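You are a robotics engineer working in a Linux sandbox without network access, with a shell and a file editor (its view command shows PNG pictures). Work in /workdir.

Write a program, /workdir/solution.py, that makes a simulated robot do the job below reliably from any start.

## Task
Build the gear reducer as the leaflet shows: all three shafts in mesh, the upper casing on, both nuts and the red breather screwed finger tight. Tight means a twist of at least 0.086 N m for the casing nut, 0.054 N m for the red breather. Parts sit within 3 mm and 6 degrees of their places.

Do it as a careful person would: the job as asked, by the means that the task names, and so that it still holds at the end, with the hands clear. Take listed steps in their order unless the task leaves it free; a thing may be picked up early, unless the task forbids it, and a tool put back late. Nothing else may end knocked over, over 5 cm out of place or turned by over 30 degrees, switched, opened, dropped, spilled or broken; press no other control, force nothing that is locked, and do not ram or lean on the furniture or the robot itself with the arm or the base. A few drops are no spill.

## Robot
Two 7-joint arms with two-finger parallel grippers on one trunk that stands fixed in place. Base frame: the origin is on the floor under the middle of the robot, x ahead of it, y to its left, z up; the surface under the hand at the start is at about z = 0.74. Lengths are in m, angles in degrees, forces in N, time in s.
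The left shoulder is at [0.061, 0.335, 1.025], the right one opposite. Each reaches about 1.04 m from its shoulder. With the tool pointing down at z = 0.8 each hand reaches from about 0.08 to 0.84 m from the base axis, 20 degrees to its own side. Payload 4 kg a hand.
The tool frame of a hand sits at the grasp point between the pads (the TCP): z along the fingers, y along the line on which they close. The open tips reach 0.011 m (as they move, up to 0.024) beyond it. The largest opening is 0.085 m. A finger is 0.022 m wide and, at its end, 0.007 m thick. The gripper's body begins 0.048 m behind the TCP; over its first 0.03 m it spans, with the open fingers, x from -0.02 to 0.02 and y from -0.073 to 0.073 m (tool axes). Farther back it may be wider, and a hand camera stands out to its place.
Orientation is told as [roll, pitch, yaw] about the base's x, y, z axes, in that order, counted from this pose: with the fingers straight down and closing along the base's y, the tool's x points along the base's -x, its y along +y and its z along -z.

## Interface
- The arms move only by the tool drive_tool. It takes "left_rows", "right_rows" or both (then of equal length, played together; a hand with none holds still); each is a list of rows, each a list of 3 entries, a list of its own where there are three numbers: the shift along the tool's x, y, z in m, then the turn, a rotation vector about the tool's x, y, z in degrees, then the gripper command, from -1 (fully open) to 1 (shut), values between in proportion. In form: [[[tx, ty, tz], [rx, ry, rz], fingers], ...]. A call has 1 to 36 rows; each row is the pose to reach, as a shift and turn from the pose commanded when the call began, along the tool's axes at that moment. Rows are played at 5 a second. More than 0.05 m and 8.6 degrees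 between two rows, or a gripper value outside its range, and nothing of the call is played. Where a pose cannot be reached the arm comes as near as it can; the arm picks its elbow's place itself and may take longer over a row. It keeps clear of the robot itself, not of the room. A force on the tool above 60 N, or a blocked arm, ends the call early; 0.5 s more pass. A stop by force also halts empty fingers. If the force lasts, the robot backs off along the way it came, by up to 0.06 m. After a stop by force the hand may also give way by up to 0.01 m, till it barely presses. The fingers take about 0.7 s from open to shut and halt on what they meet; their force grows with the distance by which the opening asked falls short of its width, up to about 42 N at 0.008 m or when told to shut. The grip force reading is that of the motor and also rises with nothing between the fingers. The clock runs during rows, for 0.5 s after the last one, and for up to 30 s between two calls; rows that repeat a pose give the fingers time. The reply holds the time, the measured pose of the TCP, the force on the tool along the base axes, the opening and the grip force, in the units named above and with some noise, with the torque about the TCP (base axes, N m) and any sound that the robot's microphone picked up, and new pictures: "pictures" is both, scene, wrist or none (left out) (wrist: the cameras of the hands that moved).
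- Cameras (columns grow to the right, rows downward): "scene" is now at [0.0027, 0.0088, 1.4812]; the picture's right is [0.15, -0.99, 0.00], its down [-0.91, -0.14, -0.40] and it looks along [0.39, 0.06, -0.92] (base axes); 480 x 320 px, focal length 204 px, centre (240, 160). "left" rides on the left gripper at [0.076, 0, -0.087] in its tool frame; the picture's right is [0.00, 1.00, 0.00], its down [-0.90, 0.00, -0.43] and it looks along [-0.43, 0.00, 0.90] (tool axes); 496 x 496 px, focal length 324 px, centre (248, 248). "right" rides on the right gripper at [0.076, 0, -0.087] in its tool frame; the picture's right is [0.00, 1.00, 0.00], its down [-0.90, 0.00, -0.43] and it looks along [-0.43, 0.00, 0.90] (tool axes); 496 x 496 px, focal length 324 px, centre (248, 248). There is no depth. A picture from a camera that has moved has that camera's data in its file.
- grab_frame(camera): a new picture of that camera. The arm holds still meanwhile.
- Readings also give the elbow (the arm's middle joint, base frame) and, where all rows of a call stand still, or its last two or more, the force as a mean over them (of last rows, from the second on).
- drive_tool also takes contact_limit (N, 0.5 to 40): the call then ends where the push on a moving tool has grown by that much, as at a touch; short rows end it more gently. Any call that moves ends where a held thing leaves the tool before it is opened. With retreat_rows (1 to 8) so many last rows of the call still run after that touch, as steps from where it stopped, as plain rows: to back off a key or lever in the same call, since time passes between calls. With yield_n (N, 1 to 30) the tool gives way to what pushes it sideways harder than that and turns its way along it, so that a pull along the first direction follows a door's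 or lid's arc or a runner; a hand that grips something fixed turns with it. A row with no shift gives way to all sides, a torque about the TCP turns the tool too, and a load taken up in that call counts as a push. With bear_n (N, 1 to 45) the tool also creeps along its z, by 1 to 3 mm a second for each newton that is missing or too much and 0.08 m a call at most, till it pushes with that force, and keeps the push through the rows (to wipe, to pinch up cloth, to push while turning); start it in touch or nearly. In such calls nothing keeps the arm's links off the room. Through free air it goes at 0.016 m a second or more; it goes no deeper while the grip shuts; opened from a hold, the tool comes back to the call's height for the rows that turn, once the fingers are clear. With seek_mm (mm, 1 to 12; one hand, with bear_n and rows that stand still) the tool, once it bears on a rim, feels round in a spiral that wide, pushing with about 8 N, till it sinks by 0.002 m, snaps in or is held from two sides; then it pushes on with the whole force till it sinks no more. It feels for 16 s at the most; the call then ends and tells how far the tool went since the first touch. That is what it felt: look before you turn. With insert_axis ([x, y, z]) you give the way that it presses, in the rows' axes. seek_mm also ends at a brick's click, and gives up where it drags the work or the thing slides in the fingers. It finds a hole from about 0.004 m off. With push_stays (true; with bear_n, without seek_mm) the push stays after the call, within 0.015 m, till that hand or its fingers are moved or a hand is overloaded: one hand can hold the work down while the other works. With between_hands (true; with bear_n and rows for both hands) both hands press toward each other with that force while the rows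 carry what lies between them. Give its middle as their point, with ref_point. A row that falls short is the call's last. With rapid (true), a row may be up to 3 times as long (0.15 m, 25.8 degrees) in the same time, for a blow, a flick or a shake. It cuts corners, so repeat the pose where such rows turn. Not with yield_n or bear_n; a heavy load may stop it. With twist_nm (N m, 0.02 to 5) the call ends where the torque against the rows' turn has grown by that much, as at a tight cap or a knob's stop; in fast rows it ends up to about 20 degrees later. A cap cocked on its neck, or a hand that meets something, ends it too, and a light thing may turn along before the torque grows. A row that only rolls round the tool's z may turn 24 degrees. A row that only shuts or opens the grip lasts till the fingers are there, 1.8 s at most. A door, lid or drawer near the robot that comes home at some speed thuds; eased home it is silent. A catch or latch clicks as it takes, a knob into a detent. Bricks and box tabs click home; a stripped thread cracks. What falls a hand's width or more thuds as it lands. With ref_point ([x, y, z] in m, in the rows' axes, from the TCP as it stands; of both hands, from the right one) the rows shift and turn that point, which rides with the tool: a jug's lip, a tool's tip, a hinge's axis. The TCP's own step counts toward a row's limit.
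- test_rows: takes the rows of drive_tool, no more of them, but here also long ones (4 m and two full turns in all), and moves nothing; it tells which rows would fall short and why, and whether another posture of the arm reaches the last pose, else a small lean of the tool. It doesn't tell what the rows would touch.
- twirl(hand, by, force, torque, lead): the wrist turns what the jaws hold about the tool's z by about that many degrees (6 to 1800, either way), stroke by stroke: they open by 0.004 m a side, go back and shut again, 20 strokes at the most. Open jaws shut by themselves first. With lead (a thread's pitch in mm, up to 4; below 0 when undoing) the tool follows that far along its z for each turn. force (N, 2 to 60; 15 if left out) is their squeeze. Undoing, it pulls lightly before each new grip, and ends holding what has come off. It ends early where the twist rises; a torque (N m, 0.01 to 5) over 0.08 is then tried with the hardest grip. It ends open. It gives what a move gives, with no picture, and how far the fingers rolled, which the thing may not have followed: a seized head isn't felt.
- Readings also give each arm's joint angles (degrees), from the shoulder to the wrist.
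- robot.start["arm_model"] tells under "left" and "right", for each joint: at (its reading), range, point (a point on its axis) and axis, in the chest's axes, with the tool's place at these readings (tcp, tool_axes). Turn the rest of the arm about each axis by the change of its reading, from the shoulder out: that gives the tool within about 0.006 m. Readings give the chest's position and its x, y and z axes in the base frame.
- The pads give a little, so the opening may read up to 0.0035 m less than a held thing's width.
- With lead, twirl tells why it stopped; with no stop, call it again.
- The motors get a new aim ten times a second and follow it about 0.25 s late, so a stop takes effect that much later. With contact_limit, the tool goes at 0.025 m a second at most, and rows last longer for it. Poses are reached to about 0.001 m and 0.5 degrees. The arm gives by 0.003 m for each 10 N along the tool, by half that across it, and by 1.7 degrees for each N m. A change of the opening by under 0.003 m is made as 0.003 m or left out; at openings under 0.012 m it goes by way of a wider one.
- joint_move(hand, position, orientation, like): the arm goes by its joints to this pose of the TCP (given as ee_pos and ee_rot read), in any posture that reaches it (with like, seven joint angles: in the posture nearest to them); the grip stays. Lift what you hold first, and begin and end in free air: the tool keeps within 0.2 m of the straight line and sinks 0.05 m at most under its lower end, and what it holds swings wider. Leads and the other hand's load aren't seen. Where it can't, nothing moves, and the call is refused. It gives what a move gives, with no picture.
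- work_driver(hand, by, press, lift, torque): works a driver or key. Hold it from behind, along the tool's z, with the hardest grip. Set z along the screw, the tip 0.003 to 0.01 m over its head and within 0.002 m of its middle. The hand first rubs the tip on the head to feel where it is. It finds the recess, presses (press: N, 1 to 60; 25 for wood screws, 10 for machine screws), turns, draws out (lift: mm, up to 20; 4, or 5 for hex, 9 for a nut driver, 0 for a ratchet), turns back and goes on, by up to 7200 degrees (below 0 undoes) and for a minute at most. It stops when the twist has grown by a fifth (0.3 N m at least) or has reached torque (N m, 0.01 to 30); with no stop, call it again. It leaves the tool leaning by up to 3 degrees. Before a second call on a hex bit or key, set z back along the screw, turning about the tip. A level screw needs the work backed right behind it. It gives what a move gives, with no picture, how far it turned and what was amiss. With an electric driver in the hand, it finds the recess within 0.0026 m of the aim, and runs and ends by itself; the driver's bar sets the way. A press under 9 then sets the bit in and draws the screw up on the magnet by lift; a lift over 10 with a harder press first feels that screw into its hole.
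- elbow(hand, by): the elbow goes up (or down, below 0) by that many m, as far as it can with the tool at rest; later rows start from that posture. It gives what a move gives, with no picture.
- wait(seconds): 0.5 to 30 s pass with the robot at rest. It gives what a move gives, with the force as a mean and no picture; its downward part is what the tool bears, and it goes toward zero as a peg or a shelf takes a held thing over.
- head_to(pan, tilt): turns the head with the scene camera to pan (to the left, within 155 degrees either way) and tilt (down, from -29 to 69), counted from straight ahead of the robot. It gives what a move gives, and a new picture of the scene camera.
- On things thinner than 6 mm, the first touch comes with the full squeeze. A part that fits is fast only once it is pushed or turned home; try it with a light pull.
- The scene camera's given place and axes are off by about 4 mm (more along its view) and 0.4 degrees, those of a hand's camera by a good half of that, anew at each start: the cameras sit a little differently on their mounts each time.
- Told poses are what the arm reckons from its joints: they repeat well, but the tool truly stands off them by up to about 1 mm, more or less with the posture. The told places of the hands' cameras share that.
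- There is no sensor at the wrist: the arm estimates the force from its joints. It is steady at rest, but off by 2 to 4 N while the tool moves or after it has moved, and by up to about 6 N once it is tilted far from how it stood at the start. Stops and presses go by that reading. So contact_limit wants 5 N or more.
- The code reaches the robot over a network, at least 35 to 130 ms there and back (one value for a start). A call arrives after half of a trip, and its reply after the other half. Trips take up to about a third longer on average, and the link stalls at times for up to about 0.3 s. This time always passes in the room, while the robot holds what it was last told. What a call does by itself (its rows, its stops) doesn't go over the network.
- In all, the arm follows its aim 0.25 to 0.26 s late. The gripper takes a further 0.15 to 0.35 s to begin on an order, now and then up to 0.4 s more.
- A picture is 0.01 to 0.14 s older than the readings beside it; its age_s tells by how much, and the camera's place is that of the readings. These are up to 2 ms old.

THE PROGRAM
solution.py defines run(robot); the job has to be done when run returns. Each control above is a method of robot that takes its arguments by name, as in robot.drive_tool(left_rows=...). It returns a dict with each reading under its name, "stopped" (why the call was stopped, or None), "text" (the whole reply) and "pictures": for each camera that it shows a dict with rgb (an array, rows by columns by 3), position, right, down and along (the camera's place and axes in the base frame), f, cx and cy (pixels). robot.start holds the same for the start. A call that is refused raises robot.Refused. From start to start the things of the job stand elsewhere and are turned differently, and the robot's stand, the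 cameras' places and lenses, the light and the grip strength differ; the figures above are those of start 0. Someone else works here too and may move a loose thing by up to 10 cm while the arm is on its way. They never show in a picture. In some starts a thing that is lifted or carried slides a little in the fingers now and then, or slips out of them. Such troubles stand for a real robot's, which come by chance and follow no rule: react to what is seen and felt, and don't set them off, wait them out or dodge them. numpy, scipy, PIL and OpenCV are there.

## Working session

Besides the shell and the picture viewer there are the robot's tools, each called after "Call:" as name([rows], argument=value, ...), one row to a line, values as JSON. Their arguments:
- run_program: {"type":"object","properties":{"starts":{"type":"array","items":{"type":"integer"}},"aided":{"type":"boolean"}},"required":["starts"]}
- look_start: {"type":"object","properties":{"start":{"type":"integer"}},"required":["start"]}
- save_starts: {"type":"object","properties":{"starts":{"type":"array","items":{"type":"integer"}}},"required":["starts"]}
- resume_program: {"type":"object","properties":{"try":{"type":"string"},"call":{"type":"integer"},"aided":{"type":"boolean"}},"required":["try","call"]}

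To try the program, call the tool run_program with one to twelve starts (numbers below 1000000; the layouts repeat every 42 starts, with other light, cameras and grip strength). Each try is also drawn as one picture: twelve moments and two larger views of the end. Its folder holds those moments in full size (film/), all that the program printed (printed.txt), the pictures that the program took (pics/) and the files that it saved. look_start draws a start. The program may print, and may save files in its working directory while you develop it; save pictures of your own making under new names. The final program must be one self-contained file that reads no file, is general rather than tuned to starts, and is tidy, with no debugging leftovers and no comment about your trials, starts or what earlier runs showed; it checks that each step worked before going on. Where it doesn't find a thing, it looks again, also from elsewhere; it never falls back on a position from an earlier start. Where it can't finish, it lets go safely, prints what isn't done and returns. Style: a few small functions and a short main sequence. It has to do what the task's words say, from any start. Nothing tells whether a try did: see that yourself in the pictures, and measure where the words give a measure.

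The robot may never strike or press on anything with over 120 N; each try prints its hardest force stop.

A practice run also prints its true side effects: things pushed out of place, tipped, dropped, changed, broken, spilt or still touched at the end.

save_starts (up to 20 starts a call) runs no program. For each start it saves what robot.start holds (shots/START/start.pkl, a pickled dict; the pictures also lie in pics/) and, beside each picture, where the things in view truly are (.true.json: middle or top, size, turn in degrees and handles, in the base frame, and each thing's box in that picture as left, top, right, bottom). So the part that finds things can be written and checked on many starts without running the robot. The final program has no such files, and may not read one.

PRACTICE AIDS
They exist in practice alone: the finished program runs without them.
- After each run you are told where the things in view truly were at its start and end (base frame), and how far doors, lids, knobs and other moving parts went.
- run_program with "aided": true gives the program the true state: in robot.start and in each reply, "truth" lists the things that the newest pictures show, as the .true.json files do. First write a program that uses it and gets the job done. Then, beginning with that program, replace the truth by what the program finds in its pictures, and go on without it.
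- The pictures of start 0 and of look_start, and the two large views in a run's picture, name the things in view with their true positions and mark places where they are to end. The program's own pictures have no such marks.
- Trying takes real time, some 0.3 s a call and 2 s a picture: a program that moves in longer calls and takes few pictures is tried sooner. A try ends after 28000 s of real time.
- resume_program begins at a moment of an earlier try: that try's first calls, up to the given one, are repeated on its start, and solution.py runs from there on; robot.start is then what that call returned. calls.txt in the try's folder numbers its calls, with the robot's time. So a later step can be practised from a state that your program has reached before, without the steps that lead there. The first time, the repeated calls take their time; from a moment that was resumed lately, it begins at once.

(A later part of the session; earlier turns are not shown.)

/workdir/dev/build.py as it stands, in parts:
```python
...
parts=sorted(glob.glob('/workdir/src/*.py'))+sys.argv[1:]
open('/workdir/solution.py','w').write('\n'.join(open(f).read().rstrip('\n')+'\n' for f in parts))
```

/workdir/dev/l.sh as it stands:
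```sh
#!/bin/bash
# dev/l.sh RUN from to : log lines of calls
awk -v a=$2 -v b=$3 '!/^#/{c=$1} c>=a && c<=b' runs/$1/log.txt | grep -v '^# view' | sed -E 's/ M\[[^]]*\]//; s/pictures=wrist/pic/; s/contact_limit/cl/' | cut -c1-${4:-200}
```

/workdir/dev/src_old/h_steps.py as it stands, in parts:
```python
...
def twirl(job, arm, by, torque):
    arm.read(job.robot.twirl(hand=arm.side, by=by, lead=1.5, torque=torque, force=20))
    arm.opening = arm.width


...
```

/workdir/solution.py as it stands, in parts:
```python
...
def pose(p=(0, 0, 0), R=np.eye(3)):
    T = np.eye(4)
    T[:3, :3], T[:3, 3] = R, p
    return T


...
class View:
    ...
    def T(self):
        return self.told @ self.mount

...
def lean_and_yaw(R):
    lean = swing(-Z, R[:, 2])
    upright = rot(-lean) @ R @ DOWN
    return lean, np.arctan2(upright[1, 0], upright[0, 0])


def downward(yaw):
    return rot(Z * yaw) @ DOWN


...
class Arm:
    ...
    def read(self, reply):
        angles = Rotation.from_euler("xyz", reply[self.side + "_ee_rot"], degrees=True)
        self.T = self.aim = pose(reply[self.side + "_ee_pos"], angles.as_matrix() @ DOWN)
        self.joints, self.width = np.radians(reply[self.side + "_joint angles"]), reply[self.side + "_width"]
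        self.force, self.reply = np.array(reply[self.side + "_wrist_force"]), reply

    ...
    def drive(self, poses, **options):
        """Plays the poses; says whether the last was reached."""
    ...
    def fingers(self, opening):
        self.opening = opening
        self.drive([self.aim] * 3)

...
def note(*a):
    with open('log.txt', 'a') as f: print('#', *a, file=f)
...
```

```bash
cd /workdir; ls runs/029_start68 | grep -v '^v[0-9]' | head -40; cat runs/029_start68/printed.txt; for d in runs/02[5-9]_*; do echo -n "$d: "; grep ' twirl ' $d/log.txt | sed -E 's/.*by=([0-9]+).*torque=([0-9.]+).* w([0-9.]+) g[-0-9.]+ (STOP the twist at the wrist rose to the torque asked for)?(STOP)?(.*) ([0-9.]+) *$/\7\4\5\6/; s/STOP the twist at the wrist rose to the torque asked for/T/; s/\.0//' | tr '\n' ' '; echo; done
```

```text
calls.txt
film
film.png
log.txt
pics
printed.txt
s004.pkl
solution.py
state1.pkl
state10.pkl
state11.pkl
state12.pkl
state13.pkl
state2.pkl
state3.pkl
state4.pkl
state5.pkl
state6.pkl
state7.pkl
state8.pkl
state9.pkl
the left arm: stopped in row 5 (left hand): the held thing left the tool
the output shaft has shifted in the fingers
the left arm: stopped in row 12 (left hand): the held thing left the tool
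the casing nut does not get tight
the right arm: stopped in row 4 (right hand): the held thing left the tool
The gear reducer is built.
runs/025_start48: 540q[44.0 57.0 15.0 47.0 -12.0 77.0 -70.0]  540q[42.0 58.0 11.0 46.0 -9.0 78.0 -71.0]  191q[40.0 57.0 5.0 46.0 -4.0 77.0 -49.0] T 0q[40.0 57.0 5.0 46.0 -4.0 77.0 -49.0] T 
runs/026_start43: 540q[26.0 43.0 22.0 84.0 -18.0 57.0 -52.0]  540q[23.0 42.0 17.0 84.0 -14.0 56.0 -56.0]  540q[21.0 42.0 15.0 84.0 -13.0 55.0 -56.0]  169q[14.0 42.0 2.0 84.0 -2.0 55.0 -18.0] T 2q[15.0 42.0 3.0 85.0 -2.0 54.0 -19.0] T 
runs/026_start48: 
runs/026_start53: 540q[39.0 56.0 -9.0 54.0 8.0 70.0 72.0]  540q[37.0 57.0 -16.0 54.0 15.0 71.0 68.0]  540q[36.0 58.0 -18.0 53.0 16.0 72.0 67.0]  190q[39.0 56.0 -9.0 54.0 7.0 70.0 25.0] T 2q[39.0 56.0 -10.0 54.0 8.0 70.0 27.0] T 540q[42.0 54.0 1.0 57.0 -0.0 69.0 -74.0]  540q[44.0 53.0 6.0 60.0 -5.0 66.0 -72.0]  540q[44.0 55.0 7.0 57.0 -7.0 70.0 -71.0]  165q[41.0 54.0 -3.0 58.0 3.0 68.0 -28.0] T 2q[41.0 54.0 -2.0 58.0 2.0 68.0 -30.0] T 540q[42.0 44.0 17.0 75.0 -13.0 63.0 -68.0]  540q[40.0 44.0 13.0 76.0 -10.0 62.0 -70.0]  355q[33.0 43.0 -1.0 76.0 1.0 60.0 -25.0] T 2q[33.0 43.0 1.0 76.0 -1.0 61.0 -31.0] T 
runs/026_start54: 540q[24.0 43.0 11.0 81.0 -9.0 57.0 -58.0]  540q[25.0 43.0 12.0 81.0 -10.0 57.0 -58.0]  540q[25.0 44.0 12.0 81.0 -10.0 57.0 -59.0]  169q[18.0 43.0 -0.0 82.0 1.0 55.0 -19.0] T 2q[18.0 43.0 0.0 81.0 -0.0 56.0 -21.0] T 540q[42.0 56.0 18.0 56.0 -15.0 71.0 -61.0]  540q[40.0 55.0 12.0 55.0 -10.0 70.0 -63.0]  540q[39.0 55.0 9.0 56.0 -9.0 70.0 -64.0]  175q[35.0 55.0 -2.0 56.0 2.0 69.0 -22.0] T 2q[35.0 55.0 -1.0 56.0 1.0 69.0 -23.0] T 540q[30.0 46.0 7.0 70.0 -5.0 65.0 -75.0]  540q[32.0 45.0 11.0 72.0 -8.0 63.0 -73.0]  201q[28.0 45.0 4.0 72.0 -4.0 63.0 -48.0] T 2q[29.0 45.0 5.0 72.0 -4.0 63.0 -50.0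] T 
runs/026_start55: 435q[29.0 52.0 -24.0 64.0 21.0 67.0 66.0] STOP the grip shut on nothing 540q[29.0 53.0 -23.0 65.0 20.0 66.0 66.0]  540q[29.0 53.0 -23.0 64.0 20.0 66.0 67.0]  242q[28.0 54.0 -26.0 64.0 23.0 67.0 82.0] T 2q[28.0 54.0 -27.0 64.0 24.0 67.0 84.0] T 540q[5.0 42.0 -29.0 89.0 24.0 55.0 60.0]  540q[6.0 42.0 -26.0 89.0 22.0 54.0 63.0]  540q[7.0 42.0 -25.0 89.0 21.0 54.0 63.0]  185q[14.0 40.0 -13.0 90.0 10.0 51.0 24.0] T 2q[14.0 40.0 -13.0 90.0 11.0 51.0 25.0] T 540q[42.0 46.0 10.0 69.0 -8.0 65.0 -64.0]  540q[42.0 46.0 9.0 70.0 -7.0 64.0 -64.0]  200q[38.0 46.0 2.0 69.0 -2.0 64.0 -40.0] T 3q[39.0 46.0 3.0 69.0 -3.0 64.0 -45.0] T 
runs/026_start56: 540q[52.0 35.0 24.0 100.0 -18.0 50.0 -46.0]  540q[46.0 34.0 16.0 101.0 -12.0 46.0 -52.0]  540q[46.0 34.0 13.0 102.0 -10.0 46.0 -54.0]  189q[35.0 34.0 -1.0 101.0 0.0 46.0 -17.0] T 2q[36.0 34.0 -0.0 101.0 -0.0 45.0 -21.0] T 540q[9.0 32.0 -26.0 109.0 20.0 43.0 67.0]  540q[7.0 33.0 -29.0 108.0 23.0 45.0 64.0]  540q[6.0 34.0 -31.0 108.0 24.0 45.0 64.0]  169q[14.0 31.0 -18.0 109.0 14.0 42.0 25.0] T 1q[14.0 31.0 -19.0 109.0 15.0 42.0 28.0] T 540q[52.0 38.0 14.0 87.0 -12.0 57.0 -60.0]  540q[51.0 38.0 11.0 87.0 -7.0 56.0 -65.0]  195q[46.0 37.0 3.0 88.0 -3.0 55.0 -46.0] T 2q[48.0 37.0 6.0 88.0 -4.0 55.0 -53.0] T 
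runs/027_start57: 
runs/027_start58: 540q[42.0 57.0 -21.0 53.0 19.0 73.0 65.0]  540q[42.0 58.0 -20.0 52.0 18.0 73.0 66.0]  540q[42.0 58.0 -20.0 52.0 18.0 73.0 67.0]  191q[45.0 56.0 -11.0 54.0 9.0 70.0 24.0] T 1q[45.0 57.0 -11.0 54.0 9.0 71.0 25.0] T 540q[43.0 44.0 4.0 78.0 -4.0 57.0 -59.0]  540q[44.0 45.0 5.0 78.0 -5.0 58.0 -58.0]  540q[44.0 45.0 6.0 78.0 -5.0 57.0 -59.0]  169q[38.0 45.0 -7.0 77.0 6.0 58.0 -18.0] T 2q[38.0 45.0 -6.0 77.0 5.0 58.0 -19.0] T 540q[50.0 37.0 30.0 92.0 -21.0 57.0 -49.0]  540q[44.0 36.0 19.0 92.0 -13.0 54.0 -56.0]  205q[37.0 35.0 9.0 92.0 -7.0 53.0 -37.0] T 1q[37.0 35.0 9.0 92.0 -7.0 53.0 -37.0] T 
runs/027_start59: 540q[32.0 43.0 25.0 83.0 -19.0 57.0 -57.0]  540q[28.0 44.0 18.0 82.0 -15.0 57.0 -60.0]  540q[27.0 43.0 15.0 82.0 -13.0 56.0 -61.0]  185q[22.0 43.0 7.0 81.0 -6.0 56.0 -36.0] T 2q[22.0 43.0 7.0 82.0 -6.0 56.0 -38.0] T 540q[43.0 55.0 18.0 56.0 -14.0 70.0 -63.0]  540q[40.0 54.0 11.0 58.0 -11.0 68.0 -64.0]  540q[39.0 56.0 10.0 55.0 -8.0 71.0 -66.0]  175q[35.0 55.0 -2.0 56.0 2.0 69.0 -22.0] T 2q[35.0 55.0 -1.0 56.0 1.0 69.0 -24.0] T 540q[34.0 45.0 15.0 72.0 -12.0 64.0 -59.0]  540q[32.0 46.0 12.0 71.0 -10.0 64.0 -61.0]  210q[29.0 46.0 5.0 71.0 -4.0 64.0 -38.0] T 1q[29.0 45.0 5.0 72.0 -4.0 63.0 -39.0] T 
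runs/027_start60: 540q[27.0 40.0 -25.0 91.0 21.0 53.0 68.0]  540q[25.0 42.0 -28.0 91.0 23.0 53.0 66.0]  540q[24.0 42.0 -30.0 91.0 24.0 54.0 66.0]  185q[31.0 40.0 -18.0 91.0 14.0 51.0 27.0] T 2q[31.0 40.0 -18.0 91.0 15.0 51.0 29.0] T 540q[57.0 54.0 7.0 57.0 -6.0 69.0 -63.0]  540q[57.0 55.0 6.0 56.0 -5.0 69.0 -64.0]  540q[57.0 56.0 5.0 55.0 -4.0 70.0 -65.0]  175q[52.0 55.0 -6.0 57.0 5.0 68.0 -21.0] T 2q[52.0 56.0 -6.0 55.0 5.0 70.0 -23.0] T 540q[10.0 36.0 -36.0 100.0 25.0 53.0 60.0]  540q[13.0 34.0 -33.0 101.0 24.0 51.0 60.0]  221q[15.0 34.0 -30.0 100.0 21.0 51.0 53.0] T 1q[14.0 34.0 -30.0 101.0 21.0 51.0 54.0] T 
runs/027_start61: 540q[35.0 47.0 15.0 72.0 -13.0 62.0 -66.0]  540q[34.0 48.0 13.0 71.0 -11.0 63.0 -68.0]  540q[34.0 48.0 12.0 71.0 -11.0 62.0 -68.0]  200q[29.0 48.0 4.0 71.0 -4.0 61.0 -40.0] T 2q[30.0 48.0 5.0 72.0 -4.0 61.0 -43.0] T 540q[43.0 68.0 3.0 26.0 -2.0 86.0 -75.0]  540q[44.0 67.0 6.0 30.0 -5.0 83.0 -75.0]  540q[43.0 67.0 7.0 28.0 -7.0 84.0 -74.0]  172q[42.0 68.0 1.0 27.0 -0.0 85.0 -28.0] T 2q[42.0 68.0 1.0 29.0 -1.0 84.0 -30.0] T 540q[35.0 53.0 2.0 55.0 -2.0 72.0 -67.0]  540q[37.0 53.0 6.0 55.0 -5.0 72.0 -66.0]  201q[35.0 53.0 1.0 56.0 -1.0 71.0 -44.0] T 2q[35.0 53.0 1.0 56.0 -1.0 71.0 -44.0] T 
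runs/027_start62: 540q[44.0 53.0 -20.0 63.0 17.0 67.0 67.0]  540q[43.0 53.0 -22.0 64.0 20.0 66.0 66.0]  540q[42.0 54.0 -23.0 62.0 20.0 68.0 66.0]  175q[47.0 52.0 -12.0 63.0 11.0 66.0 23.0] T 2q[47.0 52.0 -12.0 63.0 11.0 66.0 24.0] T 540q[20.0 38.0 -27.0 97.0 21.0 50.0 71.0]  540q[19.0 39.0 -30.0 97.0 24.0 51.0 68.0]  540q[18.0 39.0 -31.0 99.0 26.0 49.0 66.0]  185q[26.0 37.0 -18.0 98.0 15.0 48.0 26.0] T 2q[26.0 37.0 -19.0 98.0 15.0 48.0 28.0] T 540q[49.0 31.0 21.0 101.0 -15.0 50.0 -61.0]  540q[49.0 32.0 21.0 101.0 -15.0 51.0 -62.0]  205q[45.0 31.0 14.0 101.0 -9.0 49.0 -41.0] T 2q[45.0 31.0 15.0 101.0 -10.0 49.0 -45.0] T 
runs/028_start48: 540q[36.0 50.0 9.0 65.0 -7.0 64.0 -62.0]  540q[36.0 51.0 9.0 65.0 -8.0 65.0 -62.0]  540q[36.0 51.0 9.0 65.0 -8.0 64.0 -62.0]  175q[30.0 52.0 -3.0 64.0 2.0 65.0 -19.0] T 2q[30.0 51.0 -2.0 64.0 2.0 64.0 -21.0] T 540q[-0.0 46.0 -27.0 83.0 23.0 57.0 62.0]  540q[2.0 45.0 -24.0 82.0 20.0 57.0 64.0]  540q[1.0 45.0 -23.0 82.0 18.0 56.0 66.0]  314q[5.0 44.0 -17.0 83.0 14.0 55.0 48.0] T 2q[5.0 44.0 -18.0 83.0 15.0 55.0 51.0] T 540q[44.0 56.0 16.0 48.0 -14.0 76.0 -69.0]  540q[42.0 57.0 11.0 48.0 -10.0 76.0 -72.0]  206q[41.0 57.0 8.0 46.0 -8.0 77.0 -64.0] T 1q[41.0 58.0 9.0 46.0 -7.0 77.0 -64.0] T 
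runs/028_start57: 540q[37.0 42.0 11.0 84.0 -9.0 55.0 -60.0]  540q[36.0 42.0 10.0 83.0 -9.0 55.0 -60.0]  540q[36.0 42.0 10.0 83.0 -9.0 55.0 -60.0]  169q[29.0 43.0 -2.0 82.0 2.0 55.0 -22.0] T 2q[29.0 43.0 -1.0 82.0 1.0 55.0 -24.0] T 0q[52.0 60.0 21.0 45.0 -18.0 78.0 -62.0] STOP the grip shut on nothing 540q[49.0 59.0 12.0 48.0 -10.0 74.0 -65.0]  540q[48.0 59.0 8.0 47.0 -8.0 74.0 -66.0]  540q[47.0 59.0 7.0 47.0 -7.0 74.0 -66.0]  165q[44.0 60.0 -2.0 44.0 2.0 76.0 -23.0] T 2q[44.0 60.0 -2.0 46.0 2.0 74.0 -25.0] T 540q[45.0 46.0 16.0 70.0 -13.0 65.0 -57.0]  540q[42.0 46.0 10.0 70.0 -9.0 64.0 -60.0]  210q[38.0 47.0 3.0 68.0 -2.0 65.0 -37.0] T 2q[39.0 47.0 4.0 69.0 -3.0 64.0 -40.0] T 
runs/028_start63: 540q[25.0 36.0 16.0 96.0 -13.0 49.0 -57.0]  540q[25.0 36.0 16.0 96.0 -12.0 48.0 -57.0]  540q[23.0 37.0 15.0 96.0 -13.0 49.0 -56.0]  179q[15.0 37.0 1.0 94.0 -1.0 49.0 -16.0] T 1q[16.0 37.0 2.0 95.0 -2.0 48.0 -20.0] T 540q[27.0 48.0 -17.0 72.0 15.0 62.0 68.0]  540q[25.0 49.0 -21.0 72.0 18.0 63.0 67.0]  540q[24.0 50.0 -23.0 72.0 19.0 62.0 66.0]  175q[30.0 48.0 -11.0 73.0 9.0 61.0 23.0] T 2q[30.0 48.0 -12.0 72.0 10.0 61.0 27.0] T 540q[30.0 37.0 10.0 88.0 -8.0 55.0 -70.0]  540q[32.0 38.0 13.0 88.0 -9.0 56.0 -70.0]  211q[28.0 37.0 6.0 88.0 -4.0 55.0 -48.0] T 1q[28.0 38.0 7.0 87.0 -5.0 56.0 -51.0] T 
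runs/028_start64: 540q[33.0 44.0 -24.0 84.0 20.0 56.0 69.0]  540q[31.0 45.0 -27.0 84.0 23.0 56.0 66.0]  540q[31.0 46.0 -28.0 83.0 24.0 57.0 66.0]  175q[37.0 43.0 -16.0 84.0 14.0 55.0 26.0] T 2q[36.0 44.0 -17.0 84.0 15.0 55.0 28.0] T 540q[52.0 50.0 0.0 67.0 -0.0 64.0 -64.0]  540q[53.0 49.0 3.0 68.0 -2.0 63.0 -63.0]  540q[53.0 49.0 4.0 68.0 -4.0 62.0 -62.0]  185q[48.0 50.0 -8.0 67.0 7.0 64.0 -20.0] T 1q[48.0 50.0 -7.0 68.0 6.0 63.0 -22.0] T 540q[53.0 38.0 16.0 88.0 -12.0 56.0 -53.0]  540q[50.0 38.0 10.0 88.0 -8.0 55.0 -58.0]  205q[44.0 38.0 2.0 87.0 -2.0 56.0 -37.0] T 0q[45.0 38.0 2.0 87.0 -1.0 55.0 -37.0] T 
runs/028_start65: 
runs/028_start66: 540q[28.0 49.0 -29.0 75.0 24.0 61.0 68.0]  540q[29.0 49.0 -27.0 73.0 23.0 63.0 69.0]  540q[29.0 49.0 -26.0 74.0 23.0 62.0 70.0]  190q[35.0 47.0 -15.0 75.0 13.0 60.0 29.0] T 2q[34.0 47.0 -16.0 75.0 14.0 60.0 31.0] T 540q[52.0 54.0 9.0 58.0 -8.0 69.0 -62.0]  540q[51.0 54.0 7.0 58.0 -6.0 68.0 -63.0]  540q[51.0 54.0 6.0 58.0 -5.0 69.0 -64.0]  175q[46.0 54.0 -5.0 58.0 5.0 68.0 -21.0] T 1q[46.0 54.0 -4.0 58.0 4.0 68.0 -23.0] T 540q[50.0 43.0 18.0 78.0 -14.0 62.0 -60.0]  540q[47.0 42.0 12.0 78.0 -9.0 61.0 -64.0]  211q[44.0 42.0 6.0 78.0 -4.0 60.0 -48.0] T 0q[44.0 42.0 6.0 79.0 -4.0 60.0 -48.0] T 
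runs/029_start65: 540q[40.0 58.0 -24.0 54.0 21.0 72.0 64.0]  540q[41.0 58.0 -21.0 54.0 19.0 72.0 65.0]  540q[41.0 58.0 -21.0 53.0 18.0 72.0 65.0]  190q[45.0 56.0 -10.0 54.0 9.0 70.0 21.0] T 2q[45.0 56.0 -10.0 54.0 9.0 70.0 23.0] T 540q[50.0 44.0 16.0 80.0 -13.0 57.0 -61.0]  540q[48.0 45.0 12.0 79.0 -9.0 57.0 -64.0]  540q[46.0 45.0 9.0 79.0 -8.0 57.0 -65.0]  185q[39.0 45.0 -4.0 78.0 2.0 57.0 -24.0] T 2q[40.0 45.0 -2.0 78.0 2.0 57.0 -28.0] T 540q[37.0 34.0 8.0 93.0 -5.0 53.0 -58.0]  540q[36.0 34.0 8.0 93.0 -6.0 52.0 -58.0]  205q[32.0 35.0 1.0 92.0 -1.0 53.0 -37.0] T 0q[32.0 35.0 1.0 92.0 -1.0 53.0 -37.0] T 
runs/029_start67: 540q[24.0 45.0 -27.0 82.0 22.0 58.0 74.0]  540q[23.0 46.0 -28.0 82.0 23.0 58.0 72.0]  540q[23.0 46.0 -28.0 82.0 24.0 58.0 72.0]  175q[29.0 44.0 -17.0 83.0 14.0 55.0 33.0] T 2q[28.0 44.0 -18.0 83.0 14.0 56.0 36.0] T 540q[-1.0 36.0 -28.0 102.0 22.0 48.0 68.0]  540q[-1.0 36.0 -29.0 102.0 22.0 48.0 68.0]  540q[-2.0 36.0 -29.0 103.0 22.0 47.0 68.0]  185q[7.0 34.0 -15.0 103.0 12.0 45.0 28.0] T 1q[7.0 34.0 -16.0 104.0 13.0 44.0 31.0] T 540q[54.0 47.0 20.0 70.0 -16.0 66.0 -63.0]  540q[51.0 46.0 13.0 70.0 -10.0 65.0 -67.0]  201q[46.0 46.0 4.0 70.0 -3.0 64.0 -44.0] T 3q[47.0 46.0 5.0 70.0 -4.0 64.0 -46.0] T 
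runs/029_start68: 540q[41.0 62.0 -16.0 42.0 15.0 77.0 71.0]  540q[42.0 63.0 -16.0 39.0 15.0 79.0 72.0]  540q[41.0 63.0 -16.0 41.0 15.0 77.0 71.0]  180q[43.0 63.0 -10.0 40.0 9.0 78.0 36.0] T 180q[43.0 62.0 -9.0 41.0 9.0 77.0 36.0]  180q[43.0 62.0 -10.0 41.0 9.0 77.0 35.0]  180q[43.0 62.0 -9.0 41.0 9.0 77.0 35.0]  180q[43.0 63.0 -9.0 40.0 9.0 78.0 34.0]  180q[43.0 62.0 -9.0 41.0 9.0 77.0 34.0]  540q[38.0 40.0 29.0 93.0 -23.0 52.0 -89.0]  220q[45.0 43.0 42.0 93.0 -33.0 57.0 -136.0] T 180q[38.0 40.0 29.0 93.0 -24.0 53.0 -100.0]  180q[30.0 39.0 17.0 92.0 -14.0 51.0 -64.0]  22q[35.0 40.0 24.0 93.0 -20.0 52.0 -88.0] T 540q[18.0 45.0 -23.0 81.0 19.0 57.0 68.0]  540q[18.0 46.0 -24.0 79.0 20.0 59.0 68.0]  540q[18.0 47.0 -25.0 79.0 21.0 60.0 67.0]  175q[24.0 45.0 -12.0 80.0 10.0 57.0 24.0] T 180q[25.0 45.0 -12.0 80.0 10.0 57.0 24.0]  180q[8.0 52.0 -44.0 80.0 38.0 63.0 136.0]  180q[7.0 53.0 -48.0 80.0 41.0 65.0 149.0]  88q[16.0 48.0 -29.0 80.0 24.0 59.0 77.0] T 540q[32.0 40.0 6.0 82.0 -4.0 59.0 -64.0]  540q[34.0 40.0 8.0 82.0 -6.0 58.0 -62.0]  195q[30.0 40.0 2.0 83.0 -1.0 57.0 -39.0] T 1q[30.0 40.0 2.0 83.0 -1.0 57.0 -39.0] T 
runs/029_start69: 540q[30.0 33.0 12.0 102.0 -9.0 46.0 -53.0]  540q[31.0 34.0 12.0 101.0 -9.0 46.0 -54.0]  540q[31.0 34.0 12.0 102.0 -9.0 46.0 -54.0]  189q[21.0 33.0 -1.0 102.0 1.0 44.0 -15.0] T 2q[22.0 33.0 -1.0 102.0 0.0 44.0 -17.0] T 540q[48.0 45.0 12.0 78.0 -10.0 58.0 -59.0]  540q[46.0 45.0 9.0 77.0 -7.0 59.0 -60.0]  540q[46.0 45.0 8.0 78.0 -6.0 58.0 -61.0]  169q[39.0 45.0 -5.0 78.0 4.0 58.0 -20.0] T 2q[39.0 45.0 -4.0 78.0 4.0 58.0 -22.0] T 540q[34.0 35.0 5.0 92.0 -4.0 54.0 -57.0]  540q[36.0 36.0 7.0 91.0 -5.0 54.0 -57.0]  205q[32.0 35.0 1.0 92.0 0.0 52.0 -36.0] T 0q[32.0 35.0 0.0 92.0 -0.0 53.0 -36.0] T 
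runs/029_start70: 540q[42.0 35.0 30.0 103.0 -23.0 48.0 -56.0]  540q[37.0 34.0 23.0 102.0 -17.0 47.0 -62.0]  540q[35.0 34.0 19.0 103.0 -15.0 46.0 -64.0]  169q[25.0 33.0 5.0 102.0 -4.0 44.0 -25.0] T 1q[26.0 33.0 5.0 102.0 -4.0 45.0 -27.0] T 540q[51.0 45.0 16.0 79.0 -13.0 58.0 -58.0]  540q[47.0 44.0 11.0 79.0 -9.0 57.0 -61.0]  540q[46.0 45.0 9.0 78.0 -8.0 57.0 -62.0]  184q[39.0 45.0 -4.0 78.0 3.0 57.0 -21.0] T 1q[40.0 45.0 -3.0 78.0 3.0 57.0 -23.0] T 540q[36.0 35.0 6.0 92.0 -3.0 54.0 -58.0]  540q[36.0 35.0 7.0 92.0 -5.0 53.0 -56.0]  204q[32.0 35.0 0.0 92.0 0.0 53.0 -34.0] T 0q[31.0 35.0 -0.0 92.0 0.0 53.0 -33.0] T 
runs/029_start71: 540q[41.0 43.0 19.0 82.0 -15.0 58.0 -63.0]  540q[39.0 42.0 15.0 83.0 -12.0 56.0 -66.0]  540q[37.0 43.0 13.0 82.0 -12.0 56.0 -66.0]  184q[30.0 43.0 1.0 82.0 -0.0 56.0 -27.0] T 2q[30.0 43.0 1.0 82.0 -1.0 55.0 -29.0] T 540q[3.0 43.0 -32.0 89.0 26.0 56.0 59.0]  540q[5.0 42.0 -28.0 90.0 22.0 54.0 62.0]  540q[6.0 42.0 -26.0 89.0 21.0 54.0 63.0]  184q[14.0 40.0 -12.0 91.0 10.0 51.0 22.0] T 2q[14.0 40.0 -13.0 90.0 11.0 51.0 24.0] T 540q[48.0 47.0 22.0 70.0 -18.0 66.0 -54.0]  540q[43.0 47.0 12.0 69.0 -11.0 65.0 -59.0]  211q[40.0 47.0 5.0 69.0 -4.0 65.0 -39.0] T 0q[40.0 47.0 5.0 68.0 -4.0 65.0 -39.0] T 
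```

```bash
cd /workdir; dev/l.sh 029_start68 478 502 230; sed -n 484,492p runs/029_start68/calls.txt | cut -c1-200; dev/l.sh 029_start68 570 590 260
```

```text
478 841.7 l D 1 pic p[628.8 59.5 781.1] r[0.3 0.1 -92.8] F[1.5 -2.3 0.7] w16.8 g20.3 q[35.0 59.0 22.0 63.0 -21.0 62.0 -100.0]   
# check_load NUT v[128] [628.9, 59.2, 759.0] z[0.0, 0.007, 1.0] x[0.46, -0.888, 0.006] moved [0.1, -0.2, 0.0] [-0.4, -0.0, 0.1] s[0.48]
480 849.2 l D 25 p[530.0 -158.5 870.8] r[-0.2 0.1 -153.0] F[0.9 -4.2 -1.1] w16.8 g20.1 q[50.0 61.0 12.0 38.0 -10.0 82.0 -69.0]   
# carry  [1.8s]
481 849.9 l D 1 pic p[530.2 -158.5 870.7] r[-0.2 0.1 -153.0] F[1.0 -4.2 -1.0] w16.8 g19.9 q[50.0 61.0 12.0 38.0 -10.0 82.0 -69.0]   
# check_load NUT v[129] [529.9, -158.5, 848.6] z[0.016, 0.003, 1.0] x[-0.538, -0.843, 0.011] moved [0.0, 0.1, 0.0] [-0.4, 0.4, 0.2] s[0.49]
# true_up UPPER v[129] [530.2, -58.3, 794.6] z[-0.0, -0.0, 1.0] x[-0.006, -1.0, -0.0] moved [0.0, 0.1, 0.6] [0.0, -0.0, -0.0] s[0.59]
482 851.6 l D 5 p[530.4 -159.2 856.1] r[-0.2 0.1 -153.0] F[0.0 -1.2 1.5] w16.8 g20.0 q[50.0 62.0 12.0 39.0 -10.0 80.0 -69.0]   
483 853.4 l D 6 cl=7 p[529.9 -158.5 851.1] r[-0.1 0.2 -153.0] F[0.7 -1.9 6.2] w16.8 g19.7 q[50.0 62.0 12.0 40.0 -10.0 79.0 -69.0]   
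# touch -1.610542667271675
484 858.0 l D 16 bear_n=5 p[529.4 -158.7 850.1] r[-0.2 -0.1 57.2] F[0.5 1.0 6.0] w17.1 g19.9 q[42.0 62.0 -15.0 40.0 14.0 78.0 71.0]   
# turned -2.610542667271676
485 860.5 l D 7 cl=6 p[529.4 -158.7 850.1] r[-0.1 0.0 57.3] F[1.4 -0.2 0.6] w17.1 g19.9 q[42.0 62.0 -15.0 40.0 14.0 78.0 71.0] STOP stopped in row 7 (left hand): the force on the tool changed by as much as was asked; the commanded
# pull 6.000000000000005
486 861.7 l D 2 p[529.4 -158.7 850.1] r[-0.1 0.0 56.8] F[1.2 -1.8 1.7] w17.1 g19.4 q[42.0 62.0 -15.0 40.0 14.0 78.0 72.0]   
487 863.2 l D 3 p[529.4 -158.7 850.2] r[-0.1 0.0 56.8] F[1.2 -2.0 2.4] w28.5 g0.0 q[42.0 63.0 -15.0 40.0 14.0 78.0 72.0]   
488 864.2 l D 2 p[529.5 -158.7 851.4] r[-0.1 0.0 56.8] F[0.5 -1.8 3.0] w28.5 g0.0 q[42.0 62.0 -15.0 40.0 14.0 78.0 72.0]   
489 909.9 l twirl hand=left by=540 lead=1.5 torque=0.22 force=20 p[529.6 -158.1 849.7] r[-0.6 -0.2 56.7] F[1.0 -2.1 0.6] w26.4 g0.0 q[41.0 62.0 -16.0 42.0 15.0 77.0 71.0]  540.0 
490 911.1 l D 3 p[529.6 -158.1 849.7] r[-0.6 -0.2 56.7] F[1.0 -2.1 0.6] w26.4 g0.2 q[41.0 62.0 -16.0 42.0 15.0 77.0 71.0]   
491 912.0 l D 2 p[529.7 -159.1 848.4] r[0.1 0.3 56.7] F[0.0 -2.8 0.1] w26.4 g0.1 q[41.0 63.0 -16.0 40.0 15.0 79.0 72.0]   
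492 957.1 l twirl hand=left by=540 lead=1.5 torque=0.22 force=20 p[529.9 -158.4 846.0] r[0.3 -0.5 56.5] F[0.7 -2.0 1.9] w26.4 g0.0 q[42.0 63.0 -16.0 39.0 15.0 79.0 72.0]  540.0 
493 958.3 l D 3 p[529.9 -158.4 845.9] r[0.3 -0.5 56.5] F[0.6 -2.0 1.9] w26.4 g0.0 q[42.0 63.0 -16.0 39.0 15.0 79.0 72.0]   
494 959.3 l D 2 p[529.4 -158.2 846.6] r[-0.1 0.2 56.4] F[1.1 0.1 2.1] w26.4 g0.0 q[41.0 63.0 -16.0 41.0 15.0 78.0 72.0]   
495 1004.7 l twirl hand=left by=540 lead=1.5 torque=0.22 force=20 p[529.6 -158.1 843.8] r[-0.3 -0.1 56.7] F[1.5 -0.5 0.3] w26.4 g0.0 q[41.0 63.0 -16.0 41.0 15.0 77.0 71.0]  540.0 
496 1005.9 l D 3 p[529.6 -158.1 843.8] r[-0.3 -0.1 56.7] F[1.5 -0.5 0.3] w26.4 g0.0 q[41.0 63.0 -16.0 41.0 15.0 77.0 71.0]   
497 1006.9 l D 2 p[529.7 -159.2 844.9] r[0.2 0.1 56.7] F[0.1 -2.5 1.0] w26.4 g0.0 q[41.0 63.0 -16.0 40.0 15.0 78.0 72.0]   
498 1034.4 l twirl hand=left by=540 lead=1.5 torque=0.22 force=20 p[529.8 -158.2 844.9] r[0.7 0.0 94.9] F[0.8 -1.3 1.1] w26.7 g0.1 q[43.0 63.0 -10.0 40.0 9.0 78.0 36.0] STOP the twist at the wrist rose to the torque asked for 180.
499 1035.6 l D 3 p[529.8 -158.2 844.9] r[0.7 0.0 94.9] F[0.7 -1.4 1.1] w26.7 g0.1 q[43.0 63.0 -10.0 40.0 9.0 78.0 36.0]   
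500 1036.6 l D 2 p[529.4 -158.5 843.3] r[0.1 0.1 94.9] F[1.4 -2.3 1.5] w26.7 g0.0 q[43.0 63.0 -10.0 41.0 9.0 77.0 36.0]   
501 1056.0 l twirl hand=left by=180 lead=1.5 torque=0.22 force=20 p[529.4 -156.8 842.9] r[-0.3 -0.3 94.7] F[0.2 -2.2 2.8] w28.8 g0.0 q[43.0 62.0 -9.0 41.0 9.0 77.0 36.0]  180.0 
502 1057.2 l D 3 p[529.4 -156.9 843.0] r[-0.3 -0.3 94.7] F[0.2 -2.3 2.8] w28.8 g0.0 q[43.0 62.0 -10.0 41.0 9.0 77.0 36.0]   
484 858.0 s drive_tool
485 860.5 s drive_tool
486 861.7 s drive_tool
487 863.2 s drive_tool
488 864.2 s drive_tool
489 909.9 s twirl
490 911.1 s drive_tool
491 912.0 s drive_tool
492 957.1 s twirl
570 1221.5 r D 1 pic p[560.4 -480.5 929.8] r[0.1 25.3 -44.7] F[-1.1 0.3 -2.8] w84.9 g0.0 q[-33.0 56.0 -29.0 49.0 10.0 101.0 146.0]   
572 1223.7 r D 7 p[688.7 -469.5 928.7] r[9.2 11.4 -42.1] F[0.2 0.9 -0.7] w84.9 g0.0 q[-26.0 62.0 -29.0 32.0 12.0 94.0 147.0]   
573 1224.4 r D 1 pic p[688.7 -469.4 929.0] r[9.2 11.4 -42.1] F[0.1 0.8 -0.7] w84.9 g0.0 q[-26.0 62.0 -29.0 32.0 12.0 94.0 147.0]   
# still shaft rest 0.59
# still plug block 0.66
# still red breather 0.49
# still casing nut 0.43
# still casing nut 0.52
575 1228.9 r D 12 p[529.3 -201.6 902.4] r[0.2 34.9 -89.7] F[-0.2 1.3 -0.1] w84.9 g0.0 q[-28.0 40.0 -34.0 97.0 -18.0 50.0 102.0]   
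576 1229.7 r D 1 pic p[529.3 -201.7 902.3] r[0.1 34.9 -89.7] F[-0.2 1.2 -0.1] w84.9 g0.0 q[-28.0 40.0 -34.0 97.0 -18.0 50.0 102.0]   
578 1231.8 r D 7 p[529.3 -153.7 914.0] r[0.2 4.8 -89.9] F[0.2 1.2 -1.2] w84.9 g0.1 q[8.0 33.0 -16.0 88.0 5.0 58.0 67.0]   
579 1232.5 r D 1 pic p[529.2 -153.8 914.0] r[0.1 4.8 -89.9] F[0.2 1.2 -1.2] w84.9 g0.2 q[8.0 33.0 -16.0 88.0 5.0 58.0 67.0]   
# settle casing nut v[148, 149] [529.8, -158.3, 820.5] z[0.0, 0.0, 1.0] x[0.299, 0.954, -0.0] moved [0.1, 0.0, -0.0] s[0.71, 0.7]
# plan casing nut right grip [529.8, -158.3, 842.5] z[0.0, 0.0, -1.0] x[-0.954, 0.299, 0.0] to [529.6, -158.3, 852.5] z[-0.0, -0.0, -1.0] x[0.505, 0.863, -0.0]
581 1237.8 r D 13 p[530.0 -158.6 886.9] r[-0.1 0.1 -17.3] F[0.4 0.5 0.2] w84.9 g0.0 q[1.0 39.0 -31.0 88.0 22.0 59.0 125.0]   
582 1239.5 r elbow hand=right by=0.2 p[530.0 -158.7 887.1] r[-0.1 0.1 -17.4] F[-0.2 0.5 -0.3] w84.9 g0.1 q[18.0 35.0 -4.0 89.0 3.0 56.0 141.0]   
583 1240.3 r D 1 pic p[530.1 -158.6 887.0] r[-0.1 0.1 -17.4] F[-0.2 0.5 -0.3] w84.9 g0.1 q[18.0 35.0 -4.0 89.0 3.0 56.0 140.0]   
# reach_for NUT v[150] [530.0, -157.8, 820.6] z[-0.0, 0.006, 1.0] x[0.287, 0.958, -0.006] moved [0.2, 0.5, 0.1] [-0.3, -0.0, 0.7] s[0.61]
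584 1242.3 r D 3 p[530.0 -158.7 887.0] r[-0.1 0.1 -17.4] F[-0.2 0.5 -0.3] w27.9 g0.0 q[18.0 35.0 -4.0 89.0 3.0 56.0 140.0]   
585 1243.2 r D 2 p[529.4 -157.4 862.6] r[-0.5 -0.2 -16.9] F[1.0 0.5 -0.6] w27.9 g0.2 q[18.0 37.0 -4.0 90.0 4.0 53.0 140.0]   
586 1245.2 r D 7 cl=10 p[530.1 -157.5 842.7] r[-0.5 -0.2 -16.9] F[-0.8 0.0 -0.3] w27.6 g0.1 q[18.0 38.0 -4.0 92.0 4.0 50.0 140.0]   
587 1246.8 r D 3 p[529.8 -157.9 842.8] r[-0.2 -0.1 -16.9] F[-1.0 -1.9 -1.3] w17.1 g20.0 q[18.0 38.0 -4.0 92.0 4.0 50.0 140.0]   
588 1248.0 r D 4 p[530.0 -156.9 856.8] r[-0.2 -0.1 -16.8] F[0.5 1.8 -0.9] w0.0 g16.3 q[17.0 37.0 -4.0 91.0 4.0 52.0 140.0] STOP stopped in row 4 (right hand): the held thing left the tool; the commanded pose is now the measured one  
# MISHAP the right arm: stopped in row 4 (right hand): the held thing left the tool
# ENDED 10 call 588 cpu 6
# STEP 11 casing nut
589 1249.1 r wait seconds=0.5 p[530.0 -157.2 856.8] r[-0.1 -0.1 -16.9] F[0.5 1.8 -0.4] w0.0 g15.9 q[17.0 37.0 -4.0 91.0 4.0 52.0 140.0]   
590 1250.7 r D 3 p[530.0 -157.2 856.7] r[-0.1 -0.1 -16.9] F[0.5 1.7 -0.4] w10.8 g0.1 q[17.0 37.0 -4.0 91.0 4.0 52.0 140.0]   
```

```bash
cd /workdir; cat > dev/x_tw.py <<'EOF'
def run(robot):
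    T0 = None
    class A(Arm):
        def __init__(s, robot, side):
            s.robot, s.side, s.sign = robot, side, 1
            s.read(robot.start); s.opening = 0.028
    arm = A(robot, 'left')
    axis, z = arm.T[:2, 3].copy(), arm.T[2, 3]
    zmin = 0.8433
    def tw(by, torque, force=20):
        nonlocal z
        arm.fingers(0.028)
        yaw = lean_and_yaw(arm.T[:3, :3])[1]
        arm.drive([pose((*axis, z), downward(yaw))] * 3)
        arm.read(robot.twirl(hand='left', by=by, lead=1.5, torque=torque, force=force))
        r = arm.reply
        z = max(z - 0.0015 * r['fingers rolled'] / 360, zmin)
        print(by, torque, force, '->', r['fingers rolled'], r['stopped'], r['left_ee_pos'], r['left_ee_rot'], r['left_width'], r['clock'])
        return r['stopped']
    tw(540, 0.1); tw(540, 0.12); tw(540, 0.14)
    for _ in range(3):
        if tw(540, 0.14): break
    for t in (0.14, 0.14, 0.12, 0.1, 0.16, 0.18, 0.14, 0.22, 0.14, 0.12):
        tw(120, t)
    print(arm.reply['text'])
EOF
python3 - <<'EOF'
src=''.join(open(f'/workdir/src/{n}.py').read() for n in ('a_geom','b_shape','c_parts','d_sight','e_find','f_arm'))
src=src.replace("note(","(lambda *a: 0)(")
open('/workdir/solution.py','w').write(src+'\n'+open('/workdir/dev/x_tw.py').read())
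EOF
```

```text
(no output)
```

Call:
resume_program(try="029_start68", call=488, aided=true)

```text
start 68: the program ran to its end; ended at 1185 s after 42 calls; force stops 0; side effects: none; picture: runs/030_start68/film.png
truly, at the start (base frame, m): output shaft middle [0.621, 0.137, 0.762], turned 116.0 degrees; countershaft middle [0.476, 0.406, 0.772], turned -84.0 degrees; pinion shaft middle [0.508, 0.317, 0.782], turned -87.0 degrees; upper casing middle [0.658, -0.218, 0.764], turned 64.0 degrees; casing nut middle [0.422, 0.108, 0.745], turned -10.0 degrees; casing nut middle [0.629, 0.06, 0.745], turned 27.0 degrees; red breather middle [0.608, -0.369, 0.75], turned -24.0 degrees; shaft rest middle [0.526, 0.24, 0.758], turned -87.0 degrees; plug block middle [0.495, -0.38, 0.746], turned -90.0 degrees
truly, at the end (base frame, m): output shaft middle [0.545, -0.095, 0.794], turned -90.0 degrees; countershaft middle [0.53, -0.05, 0.794], turned -90.0 degrees; pinion shaft middle [0.517, -0.005, 0.794], turned -90.0 degrees; upper casing middle [0.53, -0.058, 0.818], turned -90.0 degrees; casing nut middle [0.422, 0.108, 0.745], turned -10.0 degrees; casing nut middle [0.53, -0.158, 0.821], turned 164.0 degrees; red breather middle [0.608, -0.369, 0.75], turned -24.0 degrees; plug block middle [0.495, -0.38, 0.746], turned -90.0 degrees; leaflet middle [0.854, 0.039, 0.873], turned -89.0 degrees; shaft rest middle [0.526, 0.24, 0.758], turned -87.0 degrees
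0 -> 540.0 None [0.5298, -0.1584, 0.8494] [0.3, -0.4, 56.5] 0.0264 912.2
540 0.12 20 -> 540.0 None [0.5302, -0.1578, 0.8465] [0.2, 0.1, 56.1] 0.0264 959.7
540 0.14 20 -> 540.0 None [0.5301, -0.1581, 0.8459] [0.1, 0.0, 55.9] 0.0264 1007.2
540 0.14 20 -> 180.0 the twist at the wrist rose to the torque asked for [0.5298, -0.1583, 0.8437] [0.1, 0.2, 110.6] 0.0264 1035.8
120 0.14 20 -> 2.0 the twist at the wrist rose to the torque asked for [0.5298, -0.1583, 0.8437] [0.1, 0.1, 107.4] 0.0264 1049.3
120 0.14 20 -> 1.0 the twist at the wrist rose to the torque asked for [0.5298, -0.1581, 0.8438] [0.1, 0.1, 106.6] 0.0264 1062.8
120 0.12 20 -> 0.0 the twist at the wrist rose to the torque asked for [0.5297, -0.158, 0.844] [0.1, 0.1, 106.5] 0.0264 1076.8
120 0.1 20 -> 0.0 the twist at the wrist rose to the torque asked for [0.5299, -0.1589, 0.8439] [0.1, 0.1, 106.6] 0.0264 1090.2
120 0.16 20 -> 2.0 the twist at the wrist rose to the torque asked for [0.5299, -0.1588, 0.844] [0.2, 0.1, 105.6] 0.0264 1104.0
120 0.18 20 -> 2.0 the twist at the wrist rose to the torque asked for [0.5298, -0.1584, 0.844] [0.2, 0.0, 102.0] 0.0267 1117.6
120 0.14 20 -> 1.0 the twist at the wrist rose to the torque asked for [0.5297, -0.1586, 0.8439] [-0.1, -0.1, 100.3] 0.0267 1131.2
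120 0.22 20 -> 120.0 None [0.5291, -0.1586, 0.8433] [-0.2, -0.2, -19.6] 0.0279 1142.3
120 0.14 20 -> 61.0 the twist at the wrist rose to the torque asked for [0.5299, -0.1583, 0.8434] [0.0, 0.2, 40.1] 0.0276 1171.7
120 0.12 20 -> 2.0 the twist at the wrist rose to the torque asked for [0.53, -0.1582, 0.8435] [0.0, 0.1, 39.8] 0.0276 1185.2
clock: 1185.2
left_ee_pos: [0.53, -0.1582, 0.8435]
left_ee_rot: [0.0, 0.1, 39.8]
left_wrist_force: [-0.8, -1.7, 0.2]
left_mean force: [-0.78, -1.84, 0.23]
left_wrist_torque: [0.12, -0.08, -0.13]
left_width: 0.0276
left_grip_force: 0.0
left_joint angles: [40.2, 63.3, -19.4, 40.4, 17.5, 78.2, 87.2]
left_elbow: [0.35, 0.0918, 1.2149]
right_ee_pos: [0.3497, -0.6197, 0.9805]
right_ee_rot: [0.2, 0.0, -89.9]
right_wrist_force: [-0.5, -0.5, -1.9]
right_mean force: [-0.53, -0.51, -1.88]
right_wrist_torque: [0.04, -0.02, 0.14]
right_width: 0.0849
right_grip_force: 0.0
right_joint angles: [-52.9, 17.9, -10.1, 98.0, 3.3, 64.3, 132.0]
right_elbow: [0.1331, -0.436, 1.4261]
chest position: [0.0, 0.0001, 1.0248]
chest axes: [[1.0, 0.0, 0.0], [0.0, 1.0, 0.0], [0.0, 0.0, 1.0]]
head pan, tilt: [0.0, 50.0]
fingers rolled: 2.0
strokes: 2
stopped: the twist at the wrist rose to the torque asked for
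```

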